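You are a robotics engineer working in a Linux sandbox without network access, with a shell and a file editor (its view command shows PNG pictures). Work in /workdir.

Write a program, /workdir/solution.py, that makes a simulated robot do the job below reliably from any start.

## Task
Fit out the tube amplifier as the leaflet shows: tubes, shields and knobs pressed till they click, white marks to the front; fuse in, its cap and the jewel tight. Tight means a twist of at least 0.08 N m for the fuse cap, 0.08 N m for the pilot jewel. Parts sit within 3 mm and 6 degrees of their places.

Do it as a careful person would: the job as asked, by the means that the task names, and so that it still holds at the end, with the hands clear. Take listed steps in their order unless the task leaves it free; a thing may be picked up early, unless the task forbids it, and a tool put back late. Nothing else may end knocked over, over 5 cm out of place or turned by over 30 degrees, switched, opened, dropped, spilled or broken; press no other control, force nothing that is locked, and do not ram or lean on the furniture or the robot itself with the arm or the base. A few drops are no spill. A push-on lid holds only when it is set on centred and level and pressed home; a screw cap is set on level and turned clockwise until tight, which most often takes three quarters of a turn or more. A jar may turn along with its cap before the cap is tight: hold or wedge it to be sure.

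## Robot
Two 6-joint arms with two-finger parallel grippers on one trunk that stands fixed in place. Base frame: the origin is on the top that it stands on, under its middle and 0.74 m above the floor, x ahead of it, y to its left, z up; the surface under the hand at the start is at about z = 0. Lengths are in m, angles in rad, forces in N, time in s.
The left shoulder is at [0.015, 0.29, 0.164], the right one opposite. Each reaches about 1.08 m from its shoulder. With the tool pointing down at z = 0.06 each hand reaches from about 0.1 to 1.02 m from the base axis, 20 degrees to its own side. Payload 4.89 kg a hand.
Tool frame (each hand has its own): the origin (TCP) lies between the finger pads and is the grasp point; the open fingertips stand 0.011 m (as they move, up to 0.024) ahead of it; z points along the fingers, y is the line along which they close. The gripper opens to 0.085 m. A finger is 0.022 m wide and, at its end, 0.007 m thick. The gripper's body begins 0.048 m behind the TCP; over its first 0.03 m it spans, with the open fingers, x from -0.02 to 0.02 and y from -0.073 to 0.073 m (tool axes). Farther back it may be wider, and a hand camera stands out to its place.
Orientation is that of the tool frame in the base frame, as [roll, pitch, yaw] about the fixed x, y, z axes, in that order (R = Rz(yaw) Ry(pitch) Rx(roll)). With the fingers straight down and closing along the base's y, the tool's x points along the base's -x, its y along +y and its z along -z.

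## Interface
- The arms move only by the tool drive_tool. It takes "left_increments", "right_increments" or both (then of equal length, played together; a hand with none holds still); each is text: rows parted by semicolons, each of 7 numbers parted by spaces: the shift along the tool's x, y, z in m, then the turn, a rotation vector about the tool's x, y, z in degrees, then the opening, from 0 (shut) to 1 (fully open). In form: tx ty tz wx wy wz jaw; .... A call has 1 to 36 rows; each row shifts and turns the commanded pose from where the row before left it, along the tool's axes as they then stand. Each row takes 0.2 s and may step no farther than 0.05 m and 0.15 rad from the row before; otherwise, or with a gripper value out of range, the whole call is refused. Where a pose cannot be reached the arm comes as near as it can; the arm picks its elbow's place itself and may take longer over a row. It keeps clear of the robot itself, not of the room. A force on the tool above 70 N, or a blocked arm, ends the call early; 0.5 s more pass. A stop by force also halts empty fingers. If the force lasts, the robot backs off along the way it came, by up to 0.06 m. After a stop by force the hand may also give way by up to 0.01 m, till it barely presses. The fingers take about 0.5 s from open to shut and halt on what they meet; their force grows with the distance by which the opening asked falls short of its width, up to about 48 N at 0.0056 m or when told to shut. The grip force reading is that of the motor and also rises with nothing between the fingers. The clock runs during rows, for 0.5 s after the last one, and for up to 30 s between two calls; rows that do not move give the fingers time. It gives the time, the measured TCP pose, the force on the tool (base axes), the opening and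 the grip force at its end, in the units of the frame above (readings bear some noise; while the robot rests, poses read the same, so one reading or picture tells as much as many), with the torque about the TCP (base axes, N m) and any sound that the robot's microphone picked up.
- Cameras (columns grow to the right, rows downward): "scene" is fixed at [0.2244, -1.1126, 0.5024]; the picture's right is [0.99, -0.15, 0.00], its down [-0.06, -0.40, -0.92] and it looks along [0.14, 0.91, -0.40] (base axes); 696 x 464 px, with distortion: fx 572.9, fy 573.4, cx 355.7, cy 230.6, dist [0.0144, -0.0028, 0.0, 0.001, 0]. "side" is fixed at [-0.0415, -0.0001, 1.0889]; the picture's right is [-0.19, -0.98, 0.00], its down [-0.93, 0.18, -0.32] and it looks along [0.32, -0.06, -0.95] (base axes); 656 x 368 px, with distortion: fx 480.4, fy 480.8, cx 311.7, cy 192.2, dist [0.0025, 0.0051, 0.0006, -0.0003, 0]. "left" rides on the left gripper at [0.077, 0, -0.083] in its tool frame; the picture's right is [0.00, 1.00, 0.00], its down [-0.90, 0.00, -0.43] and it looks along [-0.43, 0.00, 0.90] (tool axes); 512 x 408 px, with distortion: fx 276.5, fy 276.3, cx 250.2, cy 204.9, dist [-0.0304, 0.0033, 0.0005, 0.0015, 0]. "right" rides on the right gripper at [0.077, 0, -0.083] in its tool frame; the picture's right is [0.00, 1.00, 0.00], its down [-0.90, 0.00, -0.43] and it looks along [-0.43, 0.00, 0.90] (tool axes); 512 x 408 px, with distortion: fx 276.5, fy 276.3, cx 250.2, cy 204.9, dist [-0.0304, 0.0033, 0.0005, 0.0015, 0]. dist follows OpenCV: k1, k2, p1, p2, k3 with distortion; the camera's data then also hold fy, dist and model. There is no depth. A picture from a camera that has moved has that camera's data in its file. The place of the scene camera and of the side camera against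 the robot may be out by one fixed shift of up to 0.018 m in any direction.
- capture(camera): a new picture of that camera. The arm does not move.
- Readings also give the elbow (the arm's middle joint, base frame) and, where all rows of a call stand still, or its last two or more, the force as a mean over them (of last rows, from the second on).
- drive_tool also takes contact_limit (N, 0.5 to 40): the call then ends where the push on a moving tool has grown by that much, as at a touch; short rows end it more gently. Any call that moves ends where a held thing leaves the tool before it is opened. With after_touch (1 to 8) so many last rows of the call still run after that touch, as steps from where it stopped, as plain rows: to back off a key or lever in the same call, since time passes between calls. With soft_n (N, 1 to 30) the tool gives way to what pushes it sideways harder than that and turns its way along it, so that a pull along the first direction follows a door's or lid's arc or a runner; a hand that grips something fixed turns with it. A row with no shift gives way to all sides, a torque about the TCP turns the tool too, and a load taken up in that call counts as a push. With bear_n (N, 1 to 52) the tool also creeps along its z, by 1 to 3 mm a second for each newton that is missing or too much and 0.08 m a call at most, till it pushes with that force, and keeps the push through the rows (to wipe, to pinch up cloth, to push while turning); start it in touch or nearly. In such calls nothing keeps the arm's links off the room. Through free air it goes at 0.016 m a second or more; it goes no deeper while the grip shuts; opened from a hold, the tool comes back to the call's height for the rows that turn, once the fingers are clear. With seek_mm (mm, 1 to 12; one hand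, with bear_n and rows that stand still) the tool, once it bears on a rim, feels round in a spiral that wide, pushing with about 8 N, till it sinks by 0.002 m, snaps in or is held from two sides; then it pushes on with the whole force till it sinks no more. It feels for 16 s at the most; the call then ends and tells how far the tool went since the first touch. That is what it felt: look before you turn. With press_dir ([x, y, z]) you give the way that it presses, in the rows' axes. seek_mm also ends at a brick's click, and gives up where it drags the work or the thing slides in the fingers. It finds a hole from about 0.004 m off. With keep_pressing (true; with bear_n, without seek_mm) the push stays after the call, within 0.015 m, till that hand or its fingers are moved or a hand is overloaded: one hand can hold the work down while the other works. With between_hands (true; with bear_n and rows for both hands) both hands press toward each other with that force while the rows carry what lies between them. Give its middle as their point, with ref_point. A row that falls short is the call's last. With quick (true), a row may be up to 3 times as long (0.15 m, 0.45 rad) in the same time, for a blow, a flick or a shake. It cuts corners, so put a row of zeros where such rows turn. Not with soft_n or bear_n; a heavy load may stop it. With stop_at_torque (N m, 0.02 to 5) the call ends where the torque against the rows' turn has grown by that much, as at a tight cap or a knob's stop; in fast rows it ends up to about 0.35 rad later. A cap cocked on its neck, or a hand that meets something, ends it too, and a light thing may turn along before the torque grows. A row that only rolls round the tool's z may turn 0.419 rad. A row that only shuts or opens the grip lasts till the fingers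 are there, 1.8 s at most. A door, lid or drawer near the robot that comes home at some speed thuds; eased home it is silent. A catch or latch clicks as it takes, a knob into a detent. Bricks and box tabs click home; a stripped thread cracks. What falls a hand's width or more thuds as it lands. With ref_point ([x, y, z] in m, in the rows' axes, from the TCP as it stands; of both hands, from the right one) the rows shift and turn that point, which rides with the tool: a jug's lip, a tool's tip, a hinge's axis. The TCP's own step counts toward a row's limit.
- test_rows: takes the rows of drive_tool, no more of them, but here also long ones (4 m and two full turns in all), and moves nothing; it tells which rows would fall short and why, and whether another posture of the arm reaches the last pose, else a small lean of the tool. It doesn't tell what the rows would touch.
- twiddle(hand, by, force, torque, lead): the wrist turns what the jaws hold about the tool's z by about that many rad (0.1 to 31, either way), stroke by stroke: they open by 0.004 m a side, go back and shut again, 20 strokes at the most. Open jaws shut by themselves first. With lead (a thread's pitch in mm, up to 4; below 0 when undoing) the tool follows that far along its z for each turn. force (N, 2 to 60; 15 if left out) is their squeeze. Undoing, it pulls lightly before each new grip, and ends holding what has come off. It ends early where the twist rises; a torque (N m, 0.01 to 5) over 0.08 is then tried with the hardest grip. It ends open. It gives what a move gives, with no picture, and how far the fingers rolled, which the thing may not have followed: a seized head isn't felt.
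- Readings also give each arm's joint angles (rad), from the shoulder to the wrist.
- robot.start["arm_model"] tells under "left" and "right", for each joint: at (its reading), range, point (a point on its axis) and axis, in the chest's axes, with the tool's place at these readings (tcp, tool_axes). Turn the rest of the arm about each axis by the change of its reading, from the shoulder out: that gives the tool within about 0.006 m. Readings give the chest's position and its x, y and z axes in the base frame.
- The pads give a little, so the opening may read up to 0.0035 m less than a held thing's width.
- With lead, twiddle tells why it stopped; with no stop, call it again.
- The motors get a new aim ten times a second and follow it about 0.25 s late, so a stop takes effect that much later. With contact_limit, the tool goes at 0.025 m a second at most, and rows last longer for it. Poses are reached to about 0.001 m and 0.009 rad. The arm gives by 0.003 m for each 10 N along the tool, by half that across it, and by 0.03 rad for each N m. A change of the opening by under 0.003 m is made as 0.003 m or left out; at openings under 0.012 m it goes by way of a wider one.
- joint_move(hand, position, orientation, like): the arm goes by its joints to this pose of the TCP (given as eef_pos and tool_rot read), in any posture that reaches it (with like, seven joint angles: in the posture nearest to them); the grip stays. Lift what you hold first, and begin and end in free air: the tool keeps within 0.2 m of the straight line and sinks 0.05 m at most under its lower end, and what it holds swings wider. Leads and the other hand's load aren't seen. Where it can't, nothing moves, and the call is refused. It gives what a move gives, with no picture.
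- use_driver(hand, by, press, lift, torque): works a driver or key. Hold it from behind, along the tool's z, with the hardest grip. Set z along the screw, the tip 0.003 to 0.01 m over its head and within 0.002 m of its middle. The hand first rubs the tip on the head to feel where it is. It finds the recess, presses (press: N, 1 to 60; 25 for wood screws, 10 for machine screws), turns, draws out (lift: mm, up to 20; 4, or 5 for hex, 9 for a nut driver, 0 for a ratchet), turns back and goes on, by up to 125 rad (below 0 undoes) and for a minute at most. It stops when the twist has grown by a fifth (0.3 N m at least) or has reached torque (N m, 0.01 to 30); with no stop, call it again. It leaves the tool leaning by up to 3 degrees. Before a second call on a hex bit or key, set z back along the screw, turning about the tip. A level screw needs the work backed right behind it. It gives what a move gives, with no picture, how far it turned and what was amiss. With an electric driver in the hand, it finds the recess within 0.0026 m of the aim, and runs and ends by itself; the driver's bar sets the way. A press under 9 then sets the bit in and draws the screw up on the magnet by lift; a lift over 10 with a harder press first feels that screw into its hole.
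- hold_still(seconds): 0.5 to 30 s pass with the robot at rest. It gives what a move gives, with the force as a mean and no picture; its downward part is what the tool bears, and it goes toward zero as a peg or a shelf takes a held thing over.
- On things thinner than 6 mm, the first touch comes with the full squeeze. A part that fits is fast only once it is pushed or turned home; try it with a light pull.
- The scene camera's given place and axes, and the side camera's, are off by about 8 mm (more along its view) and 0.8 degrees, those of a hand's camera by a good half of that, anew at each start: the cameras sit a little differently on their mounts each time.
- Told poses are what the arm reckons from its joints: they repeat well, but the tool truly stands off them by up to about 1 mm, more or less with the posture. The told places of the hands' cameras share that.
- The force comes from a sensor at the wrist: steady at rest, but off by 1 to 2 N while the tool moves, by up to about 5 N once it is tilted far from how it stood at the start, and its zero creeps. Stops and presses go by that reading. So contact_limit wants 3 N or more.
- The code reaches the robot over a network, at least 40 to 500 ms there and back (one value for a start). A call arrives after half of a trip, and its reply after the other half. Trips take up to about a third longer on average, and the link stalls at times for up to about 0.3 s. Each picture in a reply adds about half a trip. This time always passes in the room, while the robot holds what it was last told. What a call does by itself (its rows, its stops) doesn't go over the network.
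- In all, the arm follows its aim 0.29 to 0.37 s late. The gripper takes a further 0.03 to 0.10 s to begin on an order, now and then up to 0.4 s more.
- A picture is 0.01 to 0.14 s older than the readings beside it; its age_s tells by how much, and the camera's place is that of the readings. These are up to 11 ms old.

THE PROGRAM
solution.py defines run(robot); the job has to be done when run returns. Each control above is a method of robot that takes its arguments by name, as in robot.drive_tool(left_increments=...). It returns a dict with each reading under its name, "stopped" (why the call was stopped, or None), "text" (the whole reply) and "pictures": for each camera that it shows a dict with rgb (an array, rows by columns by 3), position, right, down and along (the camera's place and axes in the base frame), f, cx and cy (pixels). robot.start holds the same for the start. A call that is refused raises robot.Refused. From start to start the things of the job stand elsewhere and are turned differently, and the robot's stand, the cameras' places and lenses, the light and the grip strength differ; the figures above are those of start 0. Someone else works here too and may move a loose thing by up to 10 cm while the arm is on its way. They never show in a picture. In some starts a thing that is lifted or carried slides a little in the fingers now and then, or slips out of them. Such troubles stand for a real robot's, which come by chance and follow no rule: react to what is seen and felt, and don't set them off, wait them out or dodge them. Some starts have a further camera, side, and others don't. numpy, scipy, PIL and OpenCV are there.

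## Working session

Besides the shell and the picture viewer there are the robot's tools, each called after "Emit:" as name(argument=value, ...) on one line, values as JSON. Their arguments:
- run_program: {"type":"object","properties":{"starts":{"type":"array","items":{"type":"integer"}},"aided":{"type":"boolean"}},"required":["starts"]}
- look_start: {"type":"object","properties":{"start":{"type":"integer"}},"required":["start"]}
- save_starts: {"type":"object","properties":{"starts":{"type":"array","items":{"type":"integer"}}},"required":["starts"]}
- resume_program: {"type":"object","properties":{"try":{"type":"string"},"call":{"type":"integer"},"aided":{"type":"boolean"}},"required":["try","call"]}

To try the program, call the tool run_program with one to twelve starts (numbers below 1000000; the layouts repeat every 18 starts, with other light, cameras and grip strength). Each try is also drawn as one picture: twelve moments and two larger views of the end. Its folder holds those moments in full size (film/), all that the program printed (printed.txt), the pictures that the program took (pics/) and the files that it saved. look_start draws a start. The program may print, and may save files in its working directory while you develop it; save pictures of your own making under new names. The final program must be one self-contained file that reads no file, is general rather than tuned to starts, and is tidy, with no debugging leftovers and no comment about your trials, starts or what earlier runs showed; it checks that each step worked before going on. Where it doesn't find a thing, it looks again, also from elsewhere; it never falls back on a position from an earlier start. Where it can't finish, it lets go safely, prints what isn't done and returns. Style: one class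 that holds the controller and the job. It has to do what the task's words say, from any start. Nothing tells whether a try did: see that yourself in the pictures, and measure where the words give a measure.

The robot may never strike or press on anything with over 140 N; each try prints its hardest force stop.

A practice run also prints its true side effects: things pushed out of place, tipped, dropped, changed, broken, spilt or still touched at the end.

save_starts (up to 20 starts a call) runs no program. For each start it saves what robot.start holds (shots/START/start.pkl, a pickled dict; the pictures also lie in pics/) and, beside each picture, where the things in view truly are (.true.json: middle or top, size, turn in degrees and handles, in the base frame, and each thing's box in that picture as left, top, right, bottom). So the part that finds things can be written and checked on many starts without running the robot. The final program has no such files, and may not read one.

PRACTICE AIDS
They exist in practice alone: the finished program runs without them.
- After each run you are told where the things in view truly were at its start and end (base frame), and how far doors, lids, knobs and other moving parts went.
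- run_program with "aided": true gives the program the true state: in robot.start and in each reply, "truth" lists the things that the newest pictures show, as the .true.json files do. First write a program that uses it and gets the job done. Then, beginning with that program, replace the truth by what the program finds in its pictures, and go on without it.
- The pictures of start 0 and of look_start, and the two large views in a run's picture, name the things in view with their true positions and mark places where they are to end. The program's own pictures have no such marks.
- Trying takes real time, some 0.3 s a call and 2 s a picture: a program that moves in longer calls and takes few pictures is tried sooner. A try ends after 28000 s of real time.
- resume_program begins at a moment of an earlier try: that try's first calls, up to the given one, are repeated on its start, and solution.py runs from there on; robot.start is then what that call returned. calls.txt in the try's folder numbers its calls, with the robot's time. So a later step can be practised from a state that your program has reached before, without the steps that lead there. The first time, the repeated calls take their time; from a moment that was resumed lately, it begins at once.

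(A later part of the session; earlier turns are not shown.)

Emit:
run_program(starts=[112,113,115,124,125,130], aided=true)

```text
start 112: the program ran to its end; ended at 802 s after 458 calls; force stops 0; side effects: none; picture: runs/036_start112/film.png
truly, at the start (base frame, m): glass fuse middle [0.245, 0.185, 0.028], turned -90.0 degrees; rectifier tube middle [0.31, 0.255, 0.052], turned -40.0 degrees; power tube middle [0.44, 0.255, 0.06], turned -150.0 degrees; power tube middle [0.375, 0.255, 0.06], turned -65.0 degrees; preamp tube middle [0.44, 0.185, 0.04], turned -90.0 degrees; tube shield middle [0.475, -0.275, 0.04], turned -90.0 degrees; preamp tube middle [0.375, 0.185, 0.04], turned -90.0 degrees; tube shield middle [0.409, -0.275, 0.04], turned -90.0 degrees; preamp tube middle [0.31, 0.185, 0.04], turned -90.0 degrees; tube shield middle [0.343, -0.275, 0.04], turned -90.0 degrees; fuse cap middle [0.504, -0.389, 0.025], turned -123.0 degrees; pilot jewel middle [0.38, -0.394, 0.023], turned -1.0 degrees; amplifier knob middle [0.275, -0.275, 0.022], turned -55.0 degrees; amplifier knob middle [0.36, -0.35, 0.022], turned -140.0 degrees; amplifier knob middle [0.299, -0.35, 0.022], turned -20.0 degrees; amplifier knob middle [0.238, -0.35, 0.022], turned -110.0 degrees
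truly, at the end (base frame, m): rectifier tube middle [0.31, 0.255, 0.052], turned -40.0 degrees; power tube middle [0.44, 0.255, 0.06], turned -150.0 degrees; power tube middle [0.375, 0.255, 0.06], turned -65.0 degrees; preamp tube middle [0.44, 0.185, 0.04], turned -90.0 degrees; tube shield middle [0.475, -0.275, 0.04], turned -90.0 degrees; preamp tube middle [0.375, 0.185, 0.04], turned -90.0 degrees; tube shield middle [0.409, -0.275, 0.04], turned -90.0 degrees; preamp tube middle [0.31, 0.185, 0.04], turned -90.0 degrees; tube shield middle [0.343, -0.275, 0.04], turned -90.0 degrees; fuse cap middle [0.352, 0.082, 0.098], turned 76.0 degrees; pilot jewel middle [0.352, -0.182, 0.08], turned 42.0 degrees; amplifier knob middle [0.275, -0.275, 0.022], turned -55.0 degrees; amplifier knob middle [0.36, -0.35, 0.022], turned -140.0 degrees; amplifier knob middle [0.299, -0.35, 0.022], turned -20.0 degrees; amplifier knob middle [0.238, -0.35, 0.022], turned -110.0 degrees; amplifier leaflet middle [0.635, -0.44, 0.133], turned -90.0 degrees
Looking again, since it was dropped.
Looking again, since it was dropped.
Looking again, since the mark of the knob was not found.
Looking again, since the mark of the knob was not found.
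Looking again, since the mark of the knob was not found.
Looking again, since the mark of the knob was not found.
Looking again, since the mark of the knob was not found.
Looking again, since the mark of the knob was not found.

start 113: the program ran to its end; ended at 2339 s after 1088 calls; force stops 0; side effects: none; picture: runs/036_start113/film.png
truly, at the start (base frame, m): rectifier tube middle [0.26, 0.305, 0.052], turned -40.0 degrees; power tube middle [0.39, 0.305, 0.06], turned -150.0 degrees; power tube middle [0.325, 0.305, 0.06], turned -65.0 degrees; preamp tube middle [0.39, 0.235, 0.04], turned -90.0 degrees; tube shield middle [0.425, -0.225, 0.04], turned -90.0 degrees; preamp tube middle [0.325, 0.235, 0.04], turned -90.0 degrees; tube shield middle [0.359, -0.225, 0.04], turned -90.0 degrees; preamp tube middle [0.26, 0.235, 0.04], turned -90.0 degrees; tube shield middle [0.293, -0.225, 0.04], turned -90.0 degrees; fuse cap middle [0.443, -0.348, 0.025], turned 88.0 degrees; pilot jewel middle [0.369, -0.282, 0.023], turned -64.0 degrees; amplifier knob middle [0.212, -0.211, 0.022], turned -52.0 degrees; amplifier knob middle [0.31, -0.3, 0.022], turned -140.0 degrees; amplifier knob middle [0.249, -0.3, 0.022], turned -20.0 degrees; amplifier knob middle [0.188, -0.3, 0.022], turned -110.0 degrees; amplifier leaflet middle [0.585, -0.39, 0.133], turned -90.0 degrees
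truly, at the end (base frame, m): rectifier tube middle [0.26, 0.305, 0.052], turned -40.0 degrees; power tube middle [0.39, 0.305, 0.06], turned -150.0 degrees; power tube middle [0.325, 0.305, 0.06], turned -65.0 degrees; preamp tube middle [0.39, 0.235, 0.04], turned -90.0 degrees; tube shield middle [0.425, -0.225, 0.04], turned -90.0 degrees; preamp tube middle [0.325, 0.235, 0.04], turned -90.0 degrees; tube shield middle [0.359, -0.225, 0.04], turned -90.0 degrees; preamp tube middle [0.26, 0.235, 0.04], turned -90.0 degrees; tube shield middle [0.293, -0.225, 0.04], turned -90.0 degrees; fuse cap middle [0.302, 0.132, 0.098], turned 83.0 degrees; pilot jewel middle [0.311, -0.325, 0.022], turned 23.0 degrees; amplifier knob middle [0.212, -0.211, 0.022], turned -52.0 degrees; amplifier knob middle [0.31, -0.3, 0.022], turned -140.0 degrees; amplifier knob middle [0.249, -0.3, 0.022], turned -20.0 degrees; amplifier knob middle [0.188, -0.3, 0.022], turned -110.0 degrees; amplifier leaflet middle [0.585, -0.39, 0.133], turned -90.0 degrees
Looking again, since it was dropped.
Looking again, since it was dropped.
Looking again, since no jewel was found.
Looking again, since no jewel was found.
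Looking again, since no jewel was found.
Looking again, since no jewel was found.
Looking again, since no jewel was found.
Looking again, since the mark of the knob was not found.
Looking again, since the mark of the knob was not found.
Looking again, since the mark of the knob was not found.
Looking again, since the mark of the knob was not found.
Looking again, since the mark of the knob was not found.
Looking again, since the mark of the knob was not found.

start 115: the program ran to its end; ended at 1043 s after 536 calls; force stops 0; side effects: none; picture: runs/036_start115/film.png
truly, at the start (base frame, m): rectifier tube middle [0.26, 0.305, 0.052], turned -40.0 degrees; power tube middle [0.39, 0.305, 0.06], turned -150.0 degrees; power tube middle [0.325, 0.305, 0.06], turned -65.0 degrees; preamp tube middle [0.39, 0.235, 0.04], turned -90.0 degrees; tube shield middle [0.425, -0.225, 0.04], turned -90.0 degrees; preamp tube middle [0.325, 0.235, 0.04], turned -90.0 degrees; tube shield middle [0.359, -0.225, 0.04], turned -90.0 degrees; preamp tube middle [0.26, 0.235, 0.04], turned -90.0 degrees; tube shield middle [0.293, -0.225, 0.04], turned -90.0 degrees; fuse cap middle [0.367, -0.3, 0.025], turned -90.0 degrees; pilot jewel middle [0.329, -0.348, 0.023], turned -111.0 degrees; amplifier knob middle [0.225, -0.225, 0.022], turned -55.0 degrees; amplifier knob middle [0.31, -0.3, 0.022], turned -140.0 degrees; amplifier knob middle [0.249, -0.3, 0.022], turned -20.0 degrees; amplifier knob middle [0.188, -0.3, 0.022], turned -110.0 degrees; amplifier leaflet middle [0.592, -0.424, 0.133], turned -89.0 degrees
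truly, at the end (base frame, m): glass fuse middle [0.195, 0.235, 0.028], turned -90.0 degrees; rectifier tube middle [0.26, 0.305, 0.052], turned -40.0 degrees; power tube middle [0.39, 0.305, 0.06], turned -150.0 degrees; power tube middle [0.325, 0.305, 0.06], turned -65.0 degrees; preamp tube middle [0.39, 0.235, 0.04], turned -90.0 degrees; tube shield middle [0.425, -0.225, 0.04], turned -90.0 degrees; preamp tube middle [0.325, 0.235, 0.04], turned -90.0 degrees; tube shield middle [0.359, -0.225, 0.04], turned -90.0 degrees; preamp tube middle [0.26, 0.235, 0.04], turned -90.0 degrees; tube shield middle [0.293, -0.225, 0.04], turned -90.0 degrees; fuse cap middle [0.302, 0.132, 0.098], turned 1.0 degrees; pilot jewel middle [0.302, -0.132, 0.08], turned -37.0 degrees; amplifier knob middle [0.225, -0.225, 0.022], turned -55.0 degrees; amplifier knob middle [0.31, -0.3, 0.022], turned -140.0 degrees; amplifier knob middle [0.249, -0.3, 0.022], turned -20.0 degrees; amplifier knob middle [0.188, -0.3, 0.022], turned -110.0 degrees
Looking again, since it was dropped.
Looking again, since it was dropped.
Looking again, since the mark of the knob was not found.
Looking again, since the mark of the knob was not found.
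Looking again, since the mark of the knob was not found.
Looking again, since the mark of the knob was not found.
Looking again, since the mark of the knob was not found.
Looking again, since the mark of the knob was not found.

start 124: the program ran to its end; ended at 2294 s after 1108 calls; force stops 0; side effects: none; picture: runs/036_start124/film.png
truly, at the start (base frame, m): rectifier tube middle [0.31, 0.355, 0.052], turned -40.0 degrees; power tube middle [0.44, 0.355, 0.06], turned -150.0 degrees; power tube middle [0.375, 0.355, 0.06], turned -65.0 degrees; preamp tube middle [0.44, 0.285, 0.04], turned -90.0 degrees; tube shield middle [0.475, -0.175, 0.04], turned -90.0 degrees; preamp tube middle [0.375, 0.285, 0.04], turned -90.0 degrees; tube shield middle [0.409, -0.175, 0.04], turned -90.0 degrees; preamp tube middle [0.31, 0.285, 0.04], turned -90.0 degrees; tube shield middle [0.343, -0.175, 0.04], turned -90.0 degrees; fuse cap middle [0.417, -0.276, 0.025], turned 114.0 degrees; pilot jewel middle [0.45, -0.218, 0.023], turned 177.0 degrees; amplifier knob middle [0.258, -0.185, 0.022], turned 175.0 degrees; amplifier knob middle [0.36, -0.25, 0.022], turned -140.0 degrees; amplifier knob middle [0.299, -0.25, 0.022], turned -20.0 degrees; amplifier knob middle [0.238, -0.25, 0.022], turned -110.0 degrees; tour t-shirt middle [0.364, 0.536, 0.035], its own corners (two of the hem, then the upper outer ends) [[0.388, 0.476, 0.001], [0.341, 0.527, 0.001], [0.375, 0.642, 0.001], [0.403, 0.561, 0.001]], the middle of its top edge [0.386, 0.552, 0.077], 17% lying open
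truly, at the end (base frame, m): rectifier tube middle [0.31, 0.355, 0.052], turned -40.0 degrees; power tube middle [0.44, 0.355, 0.06], turned -150.0 degrees; power tube middle [0.375, 0.355, 0.06], turned -65.0 degrees; preamp tube middle [0.44, 0.285, 0.04], turned -90.0 degrees; tube shield middle [0.475, -0.175, 0.04], turned -90.0 degrees; preamp tube middle [0.375, 0.285, 0.04], turned -90.0 degrees; tube shield middle [0.409, -0.175, 0.04], turned -90.0 degrees; preamp tube middle [0.31, 0.285, 0.04], turned -90.0 degrees; tube shield middle [0.342, -0.174, 0.04], turned -91.0 degrees; fuse cap middle [0.352, 0.182, 0.098], turned 151.0 degrees; pilot jewel middle [0.406, -0.141, 0.023], turned 123.0 degrees; amplifier knob middle [0.258, -0.185, 0.022], turned 175.0 degrees; amplifier knob middle [0.36, -0.25, 0.022], turned -140.0 degrees; amplifier knob middle [0.299, -0.25, 0.022], turned -20.0 degrees; amplifier knob middle [0.238, -0.25, 0.022], turned -110.0 degrees; tour t-shirt middle [0.364, 0.536, 0.035], its own corners (two of the hem, then the upper outer ends) [[0.388, 0.476, 0.001], [0.341, 0.527, 0.001], [0.375, 0.642, 0.001], [0.403, 0.561, 0.001]], the middle of its top edge [0.386, 0.552, 0.077], 17% lying open
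Looking again, since it was dropped.
Looking again, since it was dropped.
Looking again, since no jewel was found.
Looking again, since no jewel was found.
Looking again, since no jewel was found.
Looking again, since no jewel was found.
Looking again, since no jewel was found.
Looking again, since the mark of the knob was not found.
Looking again, since the mark of the knob was not found.
Looking again, since the mark of the knob was not found.
Looking again, since the mark of the knob was not found.
Looking again, since the mark of the knob was not found.
Looking again, since the mark of the knob was not found.

start 125: the program ran to its end; ended at 996 s after 546 calls; force stops 0; side effects: none; picture: runs/036_start125/film.png
truly, at the start (base frame, m): rectifier tube middle [0.31, 0.255, 0.052], turned -40.0 degrees; power tube middle [0.44, 0.255, 0.06], turned -150.0 degrees; power tube middle [0.375, 0.255, 0.06], turned -65.0 degrees; preamp tube middle [0.44, 0.185, 0.04], turned -90.0 degrees; tube shield middle [0.475, -0.275, 0.04], turned -90.0 degrees; preamp tube middle [0.375, 0.185, 0.04], turned -90.0 degrees; tube shield middle [0.409, -0.275, 0.04], turned -90.0 degrees; preamp tube middle [0.31, 0.185, 0.04], turned -90.0 degrees; tube shield middle [0.343, -0.275, 0.04], turned -90.0 degrees; fuse cap middle [0.494, -0.33, 0.025], turned 65.0 degrees; pilot jewel middle [0.366, -0.397, 0.023], turned 161.0 degrees; amplifier knob middle [0.275, -0.275, 0.022], turned -55.0 degrees; amplifier knob middle [0.36, -0.35, 0.022], turned -140.0 degrees; amplifier knob middle [0.299, -0.35, 0.022], turned -20.0 degrees; amplifier knob middle [0.238, -0.35, 0.022], turned -110.0 degrees; amplifier leaflet middle [0.635, -0.44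, 0.133], turned -90.0 degrees
truly, at the end (base frame, m): rectifier tube middle [0.31, 0.254, 0.052], turned -40.0 degrees; power tube middle [0.44, 0.254, 0.06], turned -150.0 degrees; power tube middle [0.375, 0.254, 0.06], turned -65.0 degrees; preamp tube middle [0.44, 0.184, 0.04], turned -90.0 degrees; tube shield middle [0.444, -0.337, 0.04], turned -90.0 degrees; preamp tube middle [0.375, 0.184, 0.04], turned -90.0 degrees; tube shield middle [0.409, -0.276, 0.04], turned -90.0 degrees; preamp tube middle [0.31, 0.184, 0.04], turned -90.0 degrees; tube shield middle [0.343, -0.276, 0.04], turned -90.0 degrees; fuse cap middle [0.352, 0.081, 0.098], turned -135.0 degrees; pilot jewel middle [0.352, -0.183, 0.08], turned 165.0 degrees; amplifier knob middle [0.275, -0.276, 0.022], turned -55.0 degrees; amplifier knob middle [0.36, -0.351, 0.022], turned -140.0 degrees; amplifier knob middle [0.299, -0.351, 0.022], turned -20.0 degrees; amplifier knob middle [0.238, -0.351, 0.022], turned -110.0 degrees; amplifier leaflet middle [0.635, -0.44, 0.133], turned -90.0 degrees
Looking again, since it was dropped.
Looking again, since there is no way to take the fuse cap.
Looking again, since it was dropped.
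Looking again, since the mark of the knob was not found.
Looking again, since the mark of the knob was not found.
Looking again, since the mark of the knob was not found.
Looking again, since the mark of the knob was not found.
Looking again, since the mark of the knob was not found.
Looking again, since the mark of the knob was not found.

start 130: the program ran to its end; ended at 1493 s after 638 calls; force stops 0; side effects: none; picture: runs/036_start130/film.png
truly, at the start (base frame, m): rectifier tube middle [0.31, 0.255, 0.052], turned -40.0 degrees; power tube middle [0.44, 0.255, 0.06], turned -150.0 degrees; power tube middle [0.375, 0.255, 0.06], turned -65.0 degrees; preamp tube middle [0.44, 0.185, 0.04], turned -90.0 degrees; tube shield middle [0.475, -0.275, 0.04], turned -90.0 degrees; preamp tube middle [0.375, 0.185, 0.04], turned -90.0 degrees; tube shield middle [0.409, -0.275, 0.04], turned -90.0 degrees; preamp tube middle [0.31, 0.185, 0.04], turned -90.0 degrees; tube shield middle [0.343, -0.275, 0.04], turned -90.0 degrees; fuse cap middle [0.504, -0.389, 0.025], turned -123.0 degrees; pilot jewel middle [0.38, -0.394, 0.023], turned -1.0 degrees; amplifier knob middle [0.275, -0.275, 0.022], turned -55.0 degrees; amplifier knob middle [0.36, -0.35, 0.022], turned -140.0 degrees; amplifier knob middle [0.299, -0.35, 0.022], turned -20.0 degrees; amplifier knob middle [0.238, -0.35, 0.022], turned -110.0 degrees; amplifier leaflet middle [0.635, -0.44, 0.133], turned -90.0 degrees
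truly, at the end (base frame, m): rectifier tube middle [0.31, 0.255, 0.052], turned -40.0 degrees; power tube middle [0.44, 0.255, 0.06], turned -150.0 degrees; power tube middle [0.375, 0.255, 0.06], turned -65.0 degrees; preamp tube middle [0.44, 0.185, 0.04], turned -90.0 degrees; tube shield middle [0.475, -0.275, 0.04], turned -90.0 degrees; preamp tube middle [0.375, 0.185, 0.04], turned -90.0 degrees; tube shield middle [0.409, -0.275, 0.04], turned -90.0 degrees; preamp tube middle [0.31, 0.185, 0.04], turned -90.0 degrees; tube shield middle [0.343, -0.275, 0.04], turned -90.0 degrees; fuse cap middle [0.467, -0.079, 0.025], turned -118.0 degrees; pilot jewel middle [0.353, -0.183, 0.08], turned -10.0 degrees; amplifier knob middle [0.275, -0.275, 0.022], turned -55.0 degrees; amplifier knob middle [0.36, -0.35, 0.022], turned -140.0 degrees; amplifier knob middle [0.299, -0.35, 0.022], turned -20.0 degrees; amplifier knob middle [0.238, -0.35, 0.022], turned -110.0 degrees; amplifier leaflet middle [0.635, -0.44, 0.133], turned -90.0 degrees
Looking again, since it was dropped.
Looking again, since there is no way to take the fuse cap.
Looking again, since the fuse cap is no longer where it was seen.
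Looking again, since there is no way to take the fuse cap.
Looking again, since the fuse cap is no longer where it was seen.
Looking again, since there is no way to take the fuse cap.
Looking again, since it was dropped.
Looking again, since the mark of the knob was not found.
Looking again, since the mark of the knob was not found.
Looking again, since the mark of the knob was not found.
Looking again, since the mark of the knob was not found.
Looking again, since the mark of the knob was not found.
Looking again, since the mark of the knob was not found.
```

```bash
cd /workdir/dev; grep -n "FIT knob" -A6 ../runs/036_start112/log.txt | head -16 | cut -c1-260; sed -n 72,130p ../src/f_survey.py
```

```text
81: 553.6 #323 FIT knob foot[ 238.1 -349.6   12. ] ax[0. 0. 1.] mark None sc 0.78 (-0.06, 0.093)
82- 553.6 #323  examined knob foot[ 238.1 -349.6   12. ] ax[0. 0. 1.] mark None sc 0.78 | truth d[ 0.1  0.4 -0.5] mark 160 T0
83- 553.6 #323 TROUBLE RuntimeError('the mark of the knob was not found') ['         ~~~~~~~~~~~~~~~^^^^^', '    self.find_mark(hand, part)', '  File "solution.py", line 1148, in find_mark']
84- 569.6 #335 survey right amp [ 0.3606 -0.0496 -0.1678]
85-       shield foot[ 476.4 -275.    12. ] ax[0. 0. 1.] mark None sc 0.93
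86-       shield foot[ 409.8 -274.5   12. ] ax[0. 0. 1.] mark None sc 0.90
87-       shield foot[ 343.9 -274.5   12. ] ax[0. 0. 1.] mark None sc 0.89
--
93: 569.6 #335 FIT knob foot[ 274.3 -274.8   12. ] ax[0. 0. 1.] mark None sc 0.76 (-0.06, 0.031)
94- 569.6 #335  examined knob foot[ 274.3 -274.8   12. ] ax[0. 0. 1.] mark None sc 0.76 | truth d[-0.7  0.2 -0.5] mark -145 T0
95- 569.6 #335 TROUBLE RuntimeError('the mark of the knob was not found') ['         ~~~~~~~~~~~~~~~^^^^^', '    self.find_mark(hand, part)', '  File "solution.py", line 1148, in find_mark']
96- 589.6 #346 survey right amp [ 0.3606 -0.0496 -0.1678]
97-       shield foot[ 476.2 -275.1   12. ] ax[0. 0. 1.] mark None sc 0.93
98-       shield foot[ 410.1 -274.7   12. ] ax[0. 0. 1.] mark None sc 0.90
99-       shield foot[ 343.9 -274.3   12. ] ax[0. 0. 1.] mark None sc 0.89
--
    def close_up(self, hand, part, target, directions):
        """A picture of a point on a part from the first of these yaws and tilts that will do."""
        ground = self.ground(part)
        backdrop = self.obstacles(0.004, part)
        loose = part.place is None and not part.racked
        for plain, (yaw, tilt), distance in product((True, False)[not loose :], directions, (0.18, 0.22)):
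            eye = target - distance * frame(yaw, tilt) @ SIGHT
            if plain and not self.stands_out(eye, part, backdrop):
                continue
            if self.unobstructed(eye, target + 0.008 * np.eye(3) * [1, 1, -1], ground).all():
                view = self.view_from(hand, target, distance, yaw, tilt)
                if view is not None:
                    return view
        return None

    @staticmethod
    def around(yaw, spread, tilts):
        """Yaws and tilts, those nearest to this yaw first."""
        turns = sorted(range(-spread, spread + 1, 20), key=abs)
        return [(yaw + turn, tilt) for turn in turns for tilt in tilts]

    def adopt(self, part, fits):
        """Take over the pose of the best of these fits; return False if the part is not there."""
        best = max(fits, key=lambda fit: fit.score, default=None)
        if best is None or best.score < part.kind.scores[0] - 0.1:
            return False
        part.foot, part.axis, part.score = best.foot, best.axis, best.score
        return True

    def locate(self, hand, part, target, directions):
        """Bring a part's place up to date from a close picture, and return that if there is one."""
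        for _ in range(3):
            view = self.close_up(hand, part, target, directions)
            if view is None:
                return None
            if part.racked:
                part.foot = self.match([view], part, 0.0015).foot
            if part.racked or self.adopt(part, [self.refine([view], part, 0.012)]):
                return view
            directions = self.around(self.where(hand).yaw + 120, 80, (10, 30, -15))
        raise RuntimeError(f"the {part.name} is no longer where it was seen")

    def find_mark(self, hand, part):
        """Go round an upright part until its white mark shows."""
        target = part.foot + part.kind.mark[2] / 1000 * UP
        yaws = [self.amp[2] - SIDES[hand] * turn for turn in (0, -75, 75, 180, -130, 130)]
        best = 0.0
        while yaws and best < 0.08:
            seen = Record(**vars(part))
            view = self.locate(hand, seen, target, self.around(yaws.pop(0), 40, (0, 20, -20, 40)))
            if view is not None:
                mark, strength = self.read_mark(view, seen)
                if strength > max(best + 0.005, 0.03):
                    part.mark, best = mark, strength
                    yaws.insert(0, mark + 180)
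        if best < 0.04:
            raise RuntimeError(f"the mark of the {part.name} was not found")

    def find_posture(self, hand, part):
```

```bash
cd /workdir; wc -l src/*.py; cat src/a_head.py src/b_motion.py
```

```text
  244 src/a_head.py
  212 src/b_motion.py
   82 src/c_space.py
  215 src/d_amp.py
  267 src/e_parts.py
  161 src/f_survey.py
  149 src/g_plan.py
  264 src/h_handle.py
  104 src/i_job.py
    4 src/z_run.py
 1702 total
"""Fit out a tube amplifier: tubes, shields, fuse, fuse cap, pilot jewel and knobs.

Lengths are in metres, angles in degrees and forces in newtons. A hand's pose is a point, a yaw
and a tilt: at yaw 0 and tilt 0 the fingers point down and the camera is on the robot's side,
and a positive tilt lifts the camera over the fingers. The amplifier's own frame has its origin
under the middle of the chassis, x toward its back and y toward the tube racks.
"""
from functools import lru_cache
from itertools import islice, product, takewhile
from types import SimpleNamespace as Record

import cv2
import numpy as np
from scipy.ndimage import maximum_filter1d, minimum_filter1d
from scipy.optimize import least_squares
from scipy.spatial.transform import Rotation

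UP = np.array([0.0, 0.0, 1.0])

# The robot.
SIDES = {"left": 1, "right": -1}
SPAN = 0.085
PAD, GAP = 0.011, 0.0045
GIVE = 0.00043
LENS = np.array([0.077, 0.0, -0.083])
SIGHT = np.array([-0.43, 0.0, 0.903])
PLUMB_TILT = 25.4
UPPER_ARM, FOREARM, ARM_OFFSET, WRIST_LINK, WRIST_BACK = 0.425, 0.392, 0.134, 0.1, 0.242
JOINT_RIM = np.array([(0, 0, -0.07)] + [(radius * np.cos(angle), radius * np.sin(angle), -depth)
                                        for angle in np.arange(8) * np.pi / 4
                                        for radius, depth in ((0.035, 0.068), (0.062, 0.045))])
SWING_RADIUS = 0.34
CRUISE, STANDOFF = 0.095, 0.07

# The amplifier and the board that it stands on.
MAT, DECK = 0.012, 0.066
BLOCKS = [  # x from, x to, y from, y to, top
    (-0.158, 0.162, -0.348, 0.348, MAT),
    (-0.080, 0.111, 0.212, 0.333, 0.028),
    (-0.130, -0.098, 0.217, 0.250, 0.026),
    (-0.095, 0.095, -0.170, 0.170, DECK),
    (0.026, 0.086, 0.104, 0.160, 0.122),
    (0.026, 0.086, -0.160, -0.104, 0.122),
    (0.040, 0.072, 0.098, 0.166, 0.128),
    (0.040, 0.072, -0.166, -0.098, 0.128),
]
PANEL = (-0.0901, -0.0338, 0.1255)  # the dark panel: x from, x to, half its length
DECK_RIM = (0.0946, 0.1693)  # half the width and length of the light deck
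OCTALS = [(0.056, y) for y in (0.056, 0.0, -0.056)]
NOVALS = [(-0.002, y) for y in (0.056, 0.0, -0.056)]
SHAFTS = [(-0.060, y) for y in (0.093, 0.031, -0.031, -0.093)]
HOLDER, PILOT = (-0.008, 0.132), (-0.008, -0.132)
POSTS = (  # place, radius, top
    [(place, 0.018, 0.080) for place in OCTALS]
    + [(place, 0.016, 0.085) for place in NOVALS]
    + [(place, 0.004, 0.080) for place in SHAFTS]
    + [(HOLDER, 0.009, 0.091), (PILOT, 0.005, 0.083)]
)

# The height map of the bench: its corner, its cell and its size in cells.
CORNER, CELL, CELLS = np.array([-0.1, -0.9]), 0.002, (500, 900)
UNSEEN, OWN_ROOM = 0.27, 0.15
EASEL_SLOPE = 1.9

# Where each hand looks for its parts: a point on the board, the distance, the yaw and the tilt.
LOOKOUTS = {
    "left": [((0.0, 0.27), 0.42, 0, 25), ((0.02, 0.27), 0.28, -70, -5), ((0.02, 0.27), 0.28, 40, -5),
             ((0.0, 0.27), 0.28, 0, 25), ((-0.05, 0.30), 0.32, -130, 15), ((0.1, 0.3), 0.4, 0, 50)],
    "right": [((0.05, -0.29), 0.42, 0, 25), ((0.12, -0.22), 0.48, 0, 55), ((0.0, -0.29), 0.3, 120, 15),
              ((0.07, -0.31), 0.3, 60, 10), ((0.0, -0.38), 0.34, 90, 30), ((0.12, -0.38), 0.34, 0, 20),
              ((-0.12, -0.25), 0.36, 150, 20), ((0.2, -0.15), 0.36, 30, 25)],
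}
# Where it looks besides when one is missing, as for the left hand, and from which sides.
HIDEOUTS = [(0.19, 0.36), (0.18, 0.10), (0.18, -0.12), (-0.14, -0.12), (-0.14, 0.10), (-0.05, 0.45)]
HIDEOUT_VIEWS = [(0.34, 0, 25), (0.3, 60, 15), (0.3, -60, 15)]

# The parts: radius, length and the width that the fingers meet; the fingertips' height over the
# foot in a straight and in a slanted grip; their places and the foot's height there; their holes
# in the racks. In mm, as heights and radii: their looks as shaded bands from foot to top, the two
# ends of a white mark, and a hole that tells the ends apart. Last, the scores from which a match
# counts as a find, and as a sure one.
DARK, LIGHT, RED, GREY, DIM, BENCH, MIRROR = range(7)
OCTAL_RACK = [(x, 0.305, 0.0145) for x in (-0.05, 0.015, 0.08)]
NOVAL_RACK = [(x, 0.235, MAT) for x in (-0.05, 0.015, 0.08)]
KINDS = {
    "rectifier": Record(
        radius=0.0165, length=0.076, width=0.029, grips=(0.042, 0.042),
        places=OCTALS[:1], home=0.067, rack=OCTAL_RACK,
        bands=[(16, 16, 33, 16, RED), (33, 14, 41, 14, MIRROR), (41, 14, 65, 14, GREY),
               (65, 14, 72, 12.2, GREY), (72, 12.2, 77.6, 6.2, GREY)],
        mark=(18, 16.5, 28, 16.5), hole=None, scores=(0.5, 0.85)),
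    "power tube": Record(
        radius=0.0165, length=0.092, width=0.030, grips=(0.058, 0.058),
        places=OCTALS[1:], home=0.067, rack=OCTAL_RACK,
        bands=[(16, 16, 33, 16, DARK), (33, 15, 41, 15, MIRROR), (41, 15, 80, 15, GREY),
               (80, 15, 87.5, 13, GREY), (87.5, 13, 93.5, 6.6, GREY)],
        mark=(18, 16.5, 28, 16.5), hole=None, scores=(0.5, 0.85)),
    "preamp tube": Record(
        radius=0.0105, length=0.056, width=0.021, grips=(0.026, 0.026),
        places=NOVALS, home=0.068, rack=NOVAL_RACK,
        bands=[(14, 10, 49, 10, GREY), (49, 10, 54, 8.7, GREY), (54, 8.7, 58, 4.4, GREY)],
        mark=None, hole=None, scores=(0.5, 0.85)),
    "shield": Record(
        radius=0.015, length=0.055, width=0.030, grips=(0.032, 0.020),
        places=NOVALS[::-1], home=0.074, rack=[],
        bands=[(0, 15, 54, 15, MIRROR), (54, 15, 56, 4.8, LIGHT), (56, 4.8, 56.1, 0, DIM)],
        mark=None, hole=(55, 4.8), scores=(0.65, 0.85)),
    "fuse": Record(
        radius=0.003, length=0.032, width=0.0065, grips=(0.021, 0.021),
        places=[HOLDER], home=0.074, rack=[(-0.115, 0.235, MAT)],
        bands=[(12, 3.2, 31.9, 3.2, MIRROR), (31.9, 3.2, 32, 0, GREY)],
        mark=None, hole=None, scores=(0.5, 0.85)),
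    "fuse cap": Record(
        radius=0.0105, length=0.025, width=0.021, grips=(0.008, 0.003),
        places=[HOLDER], home=0.087, rack=[],
        bands=[(0, 10.5, 25, 10.5, DARK)],
        mark=None, hole=(0, 6.5), scores=(0.5, 1.0)),
    "jewel": Record(
        radius=0.0105, length=0.022, width=0.021, grips=(0.004, 0.0025),
        places=[PILOT], home=0.071, rack=[],
        bands=[(-0.1, 0, 0, 6.8, DIM), (0, 6.8, 0.1, 10.5, LIGHT), (0.1, 10.5, 13, 10.5, MIRROR),
               (13, 8.3, 17.5, 7.3, RED), (17.5, 7.3, 20.5, 4.6, RED), (20.5, 4.6, 22, 0, RED)],
        mark=None, hole=None, scores=(0.6, 0.85)),
    "knob": Record(
        radius=0.014, length=0.019, width=0.021, grips=(0.005, 0.005),
        places=SHAFTS, home=0.0695, rack=[],
        bands=[(0, 14, 3, 14, DARK), (3, 10.5, 19, 9.8, GREY)],
        mark=(19, 1.5, 19, 9), hole=None, scores=(0.6, 0.66)),
}
KNOB_SAG = 11  # how far the axis of a lying knob slopes down from its skirt
SCREWED = ("fuse cap", "jewel")
SNUG, TIGHT, SEATED = 0.06, 0.11, 0.25  # twists, in N m
LYING_SHADES = {MIRROR: GREY, LIGHT: MIRROR, DIM: MIRROR}


def spin(angle):
    """The turn about the vertical."""
    return Rotation.from_euler("z", angle, degrees=True).as_matrix()


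def frame(yaw, tilt):
    """The tool's axes, as columns."""
    turn = Rotation.from_euler("ZY", [yaw, tilt], degrees=True).as_matrix()
    return turn * [-1, 1, -1]


def wrap(angle):
    return (angle + 180) % 360 - 180


def bearing(vector):
    return np.degrees(np.arctan2(vector[1], vector[0]))


def level(angle):
    """The level unit vector with this bearing."""
    return spin(angle)[:, 0]


def pose(point, yaw=0.0, tilt=0.0):
    return Record(point=np.array(point, float), yaw=float(yaw), tilt=float(tilt))


def shifted(start, shift, turn=0.0):
    return pose(start.point + shift, start.yaw + turn, start.tilt)


def fingertip(opening):
    """How far the fingertips stand ahead of the TCP."""
    return np.sqrt(0.0575**2 - (opening / 2 - 0.0055) ** 2) - 0.033


def hand_boxes(opening):
    """The hand as boxes in the tool's frame, each a low and a high corner."""
    half, tip = opening / 2, fingertip(opening)
    widest = np.interp(opening, [0, 0.034, SPAN], [0.063, 0.069, 0.073])
    finger = [
        ((-0.011, half, tip - 0.007), (0.011, half + 0.007, tip)),
        ((-0.011, half, tip - 0.040), (0.011, half + 0.0135, tip - 0.007)),
        ((-0.015, half, -0.060), (0.015, min(half + 0.029, widest), tip - 0.040)),
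    ]
    boxes = finger + [((a[0], -b[1], a[2]), (b[0], -a[1], b[2])) for a, b in finger]
    return boxes + [
        ((-0.019, 0.006 - widest, -0.060), (0.019, widest - 0.006, -0.048)),
        ((-0.019, -widest, -0.104), (0.019, widest, -0.060)),
        ((-0.0375, -0.0375, -0.150), (0.0375, 0.0375, -0.100)),
        ((0.030, -0.013, -0.116), (0.099, 0.013, -0.083)),
        ((-0.057, -0.020, -0.124), (-0.035, 0.020, -0.087)),
    ]


@lru_cache(maxsize=64)
def hand_cloud(opening):
    """Points on the hand's surface, in the tool's frame."""
    cloud = []
    for low, high in hand_boxes(opening):
        ticks = [np.linspace(a, b, int(np.ceil((b - a) / 0.005)) + 1) for a, b in zip(low, high)]
        points = np.stack(np.meshgrid(*ticks), -1).reshape(-1, 3)
        cloud.append(points[((points == low) | (points == high)).any(1)])
    return np.concatenate(cloud)


def sample(image, pixels, outside=0.0):
    """The image's values at these pixels (column, row), of any leading shape."""
    flat = np.asarray(pixels, np.float32).reshape(-1, 2)
    padded = np.zeros((-(-len(flat) // 512) * 512, 2), np.float32)
    padded[: len(flat)] = flat
    values = cv2.remap(image, padded.reshape(-1, 512, 2), None, cv2.INTER_LINEAR,
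                       borderValue=(outside,) * 4)
    values = values.reshape((-1,) + image.shape[2:])[: len(flat)]
    return values.reshape(np.shape(pixels)[:-1] + image.shape[2:])


def ramp(value, low, high):
    """0 at low, 1 at high and in a straight line between them."""
    return np.clip((value - low) / (high - low), 0, 1)


def disc(radius):
    """A round kernel of this radius in cells."""
    size = 2 * int(round(radius)) + 1
    return cv2.getStructuringElement(cv2.MORPH_ELLIPSE, (size, size))


class Fitter:
    """The controller of the two arms, and the job."""

    def __init__(self, robot):
        self.robot = robot
        self.readings = dict(robot.start)
        self.sounds = ""
        chest = np.array(robot.start["chest position"])
        self.bases = {hand: chest + robot.start["arm_model"][hand]["point"][0] for hand in SIDES}
        self.aims = {hand: self.measured(hand) for hand in SIDES}
        self.jaws = {hand: min(self.opening(hand), SPAN) for hand in SIDES}
        self.held = {hand: None for hand in SIDES}
        self.mounts = {hand: np.zeros(6) for hand in SIDES}
        self.palettes = {hand: {} for hand in SIDES}
        self.amp = None
        self.clutter = np.full(CELLS, UNSEEN, np.float32)
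        self.clutter[: int((OWN_ROOM - CORNER[0]) / CELL)] = 0.0
        self.parts = []
        self.mishaps = 0

    # ---- Readings and moves

    def note(self, reply):
        """Keep a reply's readings and sounds."""
        self.readings.update(reply)
        self.sounds += "".join(line for line in reply["text"].splitlines() if "heard" in line)
        return reply

    def measured(self, hand):
        axes = Rotation.from_euler("xyz", self.readings[hand + "_tool_rot"]).as_matrix()
        return np.array(self.readings[hand + "_eef_pos"], float), axes

    def opening(self, hand):
        return self.readings[hand + "_opening"]

    def force(self, hand):
        return np.array(self.readings[hand + "_contact_force"], float)

    def where(self, hand):
        """The pose that the hand was last told."""
        point, axes = self.aims[hand]
        yaw = bearing(axes[:, 1]) - 90
        return pose(point, yaw, np.degrees(np.arctan2(-axes[:, 2] @ level(yaw), -axes[2, 2])))

    def rows(self, hand, poses, step=0.04, turn=8.0):
        """The rows through these poses, each with the aim that it leaves."""
        point, axes = self.aims[hand]
        rows = []
        for goal in poses:
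            shift = goal.point - point
            twist = Rotation.from_matrix(axes.T @ frame(goal.yaw, goal.tilt)).as_rotvec()
            need = max(np.linalg.norm(shift) / step, np.degrees(np.linalg.norm(twist)) / turn)
            count = max(int(np.ceil(need - 1e-6)), 0 if rows else 1)
            for _ in range(count):
                row = [*axes.T @ shift / count, *np.degrees(twist) / count]
                point = point + shift / count
                axes = axes @ Rotation.from_rotvec(twist / count).as_matrix()
                rows.append((row, (point, axes)))
        return rows

    def script(self, hand, rows):
        jaw = min(self.jaws[hand] / SPAN, 1.0)
        text = "; ".join(" ".join(f"{value:.6f}" for value in (*row, jaw)) for row, _ in rows)
        return {hand + "_increments": text}

    def play(self, hand, rows, **options):
        """Run rows; return why they were stopped, if they were."""
        for first in range(0, len(rows), 36):
            batch = rows[first : first + 36]
            reply = self.note(self.robot.drive_tool(**self.script(hand, batch), **options))
            self.aims[hand] = batch[-1][1]
            point, axes = self.measured(hand)
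            lag = Rotation.from_matrix(axes.T @ self.aims[hand][1]).magnitude()
            astray = np.linalg.norm(point - self.aims[hand][0]) > 0.003 or lag > 0.03
            if reply["stopped"] or astray:
                self.aims[hand] = point, axes
            if "bear_n" in options and not reply["stopped"]:
                self.aims[hand] = point - GIVE * self.force(hand)[2] * UP, axes
            if reply["stopped"]:
                return reply["stopped"]
        return None

    def pause(self, hand, count=2, jaw=None, **options):
        """Stand still, perhaps while the fingers move or the tool bears on something."""
        if jaw is not None:
            self.jaws[hand] = jaw
        return self.play(hand, [([0.0] * 6, self.aims[hand])] * count, **options)

    def move(self, hand, poses, step=0.04):
        """Go through free air, and make sure that the hand gets there."""
        for _ in range(3):
            rows = self.rows(hand, poses, step)
            stopped = self.play(hand, rows + [([0.0] * 6, rows[-1][1])])
            if stopped:
                raise RuntimeError(f"a move was stopped: {stopped}")
            miss = np.linalg.norm(self.measured(hand)[0] - poses[-1].point)
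            if miss < 0.003:
                return
            poses = poses[-1:]
        raise RuntimeError("a pose is out of reach")

    def rise(self, hand, height, step=0.04):
        self.move(hand, [shifted(self.where(hand), height * UP)], step)

    def posture(self, hand, goal):
        """The arm's pan and wrist roll at a pose, and its underside; None if it is beyond it."""
        axes = frame(goal.yaw, goal.tilt)
        wrist = goal.point - WRIST_BACK * axes[:, 2]
        out = wrist - self.bases[hand]
        radius = np.hypot(*out[:2])
        if radius < ARM_OFFSET + 0.05:
            return None
        pan = bearing(out) + SIDES[hand] * np.degrees(np.arcsin(ARM_OFFSET / radius))
        ahead, aside = spin(pan).T[:2]
        link = np.cross(aside, axes[:, 2])
        link /= np.linalg.norm(link)
        span = out + WRIST_LINK * link + SIDES[hand] * ARM_OFFSET * aside
        stretch = np.linalg.norm(span)
        roll = np.degrees(np.arctan2(-np.cross(link, axes[:, 0]) @ axes[:, 2], link @ axes[:, 0]))
        if not 0.14 < stretch < UPPER_ARM + FOREARM - 0.015 or abs(roll) > 168:
            return None
        bend = np.arccos((FOREARM**2 + stretch**2 - UPPER_ARM**2) / (2 * FOREARM * stretch))
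        slope = np.arctan2(span[2], span @ ahead) - bend
        forearm = span - np.outer([0, 0.08, 0.16, FOREARM], np.cos(slope) * ahead + np.sin(slope) * UP)
        inner = out + WRIST_LINK * link
        joints = self.bases[hand] + np.vstack([out, inner, (inner + span) / 2, forearm])
        shoulder = self.bases[hand] - SIDES[hand] * ARM_OFFSET * aside
        spine = [self.bases[hand] * [1, 1, 0], self.bases[hand], shoulder,
                 joints[-1] + shoulder - self.bases[hand]]
        return Record(pan=pan, roll=roll, spine=np.array(spine),
                      underside=(joints[:, None] + JOINT_RIM).reshape(-1, 3))

    def cramped(self, hand, goal):
        """Whether the hand at a pose, or over it, is close to its own arm's column and shoulder."""
        for lift in (0.0, 0.05, 0.1):
            posture = self.posture(hand, shifted(goal, lift * UP))
            if posture is None:
                return True
            spine = np.linspace(posture.spine[:-1], posture.spine[1:], 16).reshape(-1, 1, 3)
            cloud = hand_cloud(SPAN)[::9] @ frame(goal.yaw, goal.tilt).T + goal.point + lift * UP
            if np.linalg.norm(cloud - spine, axis=-1).min() < 0.1:
                return True
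        return False

    def route(self, hand, goal, jaw):
        """Poses up, out from the arm's base, round it, in and down to the goal; or None."""
        base = self.bases[hand]
        ends = []
        for end in (self.where(hand), goal):
            posture = self.posture(hand, end)
            if posture is None and end is goal:
                return None
            out = end.point - base
            heading = bearing(out)
            near = heading if posture is None else posture.pan + posture.roll
            yaw = near + wrap(end.yaw - near)
            ends.append(np.array([np.hypot(*out[:2]), heading, end.point[2], yaw, end.tilt]))
        stages = ends
        if np.abs(ends[1] - ends[0])[[1, 3, 4]].max() > 30:
            wide = [np.r_[max(end[0], SWING_RADIUS), end[1:]] for end in ends]
            stages = [ends[0], *wide, ends[1]]
        states = [stages[0]]
        for start, end in zip(stages, stages[1:]):
            count = int(np.ceil(np.linalg.norm((end - start) / [0.036, 4.5, 0.036, 8, 8])))
            states += list(np.linspace(start, end, count + 1)[1:])
        poses = [pose((base + radius * level(heading)) * [1, 1, 0] + z * UP, yaw, tilt)
                 for radius, heading, z, yaw, tilt in states]
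        if any(self.posture(hand, step) is None for step in poses[len(poses) // 2 :]):
            return None
        cloud = self.outline(hand, jaw)[::3]
        ground = np.maximum(self.obstacles(0.014) + 0.02, CRUISE)
        heights = maximum_filter1d(
            [step.point[2] + max(-self.headroom(hand, step, cloud, ground), 0) for step in poses], 7)
        climb = np.maximum.accumulate
        heights = np.minimum(climb(heights), climb(heights[::-1])[::-1])
        for step, height in zip(poses, heights):
            step.point[2] = height
        return poses + [goal]

    def in_reach(self, hand, poses, then=()):
        """Whether the robot finds a route in reach, and these poses after it."""
        if poses is None:
            return False
        aims = [aim for _, aim in self.rows(hand, [*poses, *then], step=0.03)]
        middle = aims[10:-16]
        aims = aims[:10] + middle[:: len(middle) // 10 + 1] + aims[10:][-16:]
        rows = []
        for (point, axes), aim in zip([self.aims[hand]] + aims, aims):
            turn = Rotation.from_matrix(axes.T @ aim[1]).as_rotvec(degrees=True)
            rows.append(([*axes.T @ (aim[0] - point), *turn], aim))
        try:
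            verdict = self.robot.test_rows(**self.script(hand, rows))["text"]
        except self.robot.Refused:
            return False
        return "every row is in reach" in verdict

    def travel(self, hand, goal, jaw=None):
        """Go to a pose over everything on the bench; return False if there is no way to it."""
        jaw = self.jaws[hand] if jaw is None else jaw
        poses = self.route(hand, goal, jaw)
        if not self.in_reach(hand, poses):
            return False
        if jaw != self.jaws[hand]:
            self.move(hand, poses[:1])
            self.jaws[hand] = jaw
        self.move(hand, poses)
        return True

    def go(self, hand, goal, jaw=None):
        if not self.travel(hand, goal, jaw):
            raise RuntimeError("there is no way to a pose")

    def feel(self, hand, goal):
        """Go on gently toward a pose; return whether something was touched on the way."""
        rows = self.rows(hand, [goal], step=0.003)
        return self.play(hand, rows + [([0.0] * 6, rows[-1][1])], contact_limit=4) is not None

    def park(self, hand):
        """Take a hand out of the other's way."""
        spot = np.array([0.45, 0.62 * SIDES[hand], 0.40])
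        if np.linalg.norm(self.where(hand).point - spot) < 0.02:
            return
        if not self.travel(hand, pose(spot)):
            here = self.where(hand)
            self.move(hand, [pose([*here.point[:2], spot[2]], here.yaw, here.tilt), pose(spot)])

    def use(self, hand):
        """Make room for this hand."""
        for other in SIDES:
            if other != hand:
                self.park(other)
```

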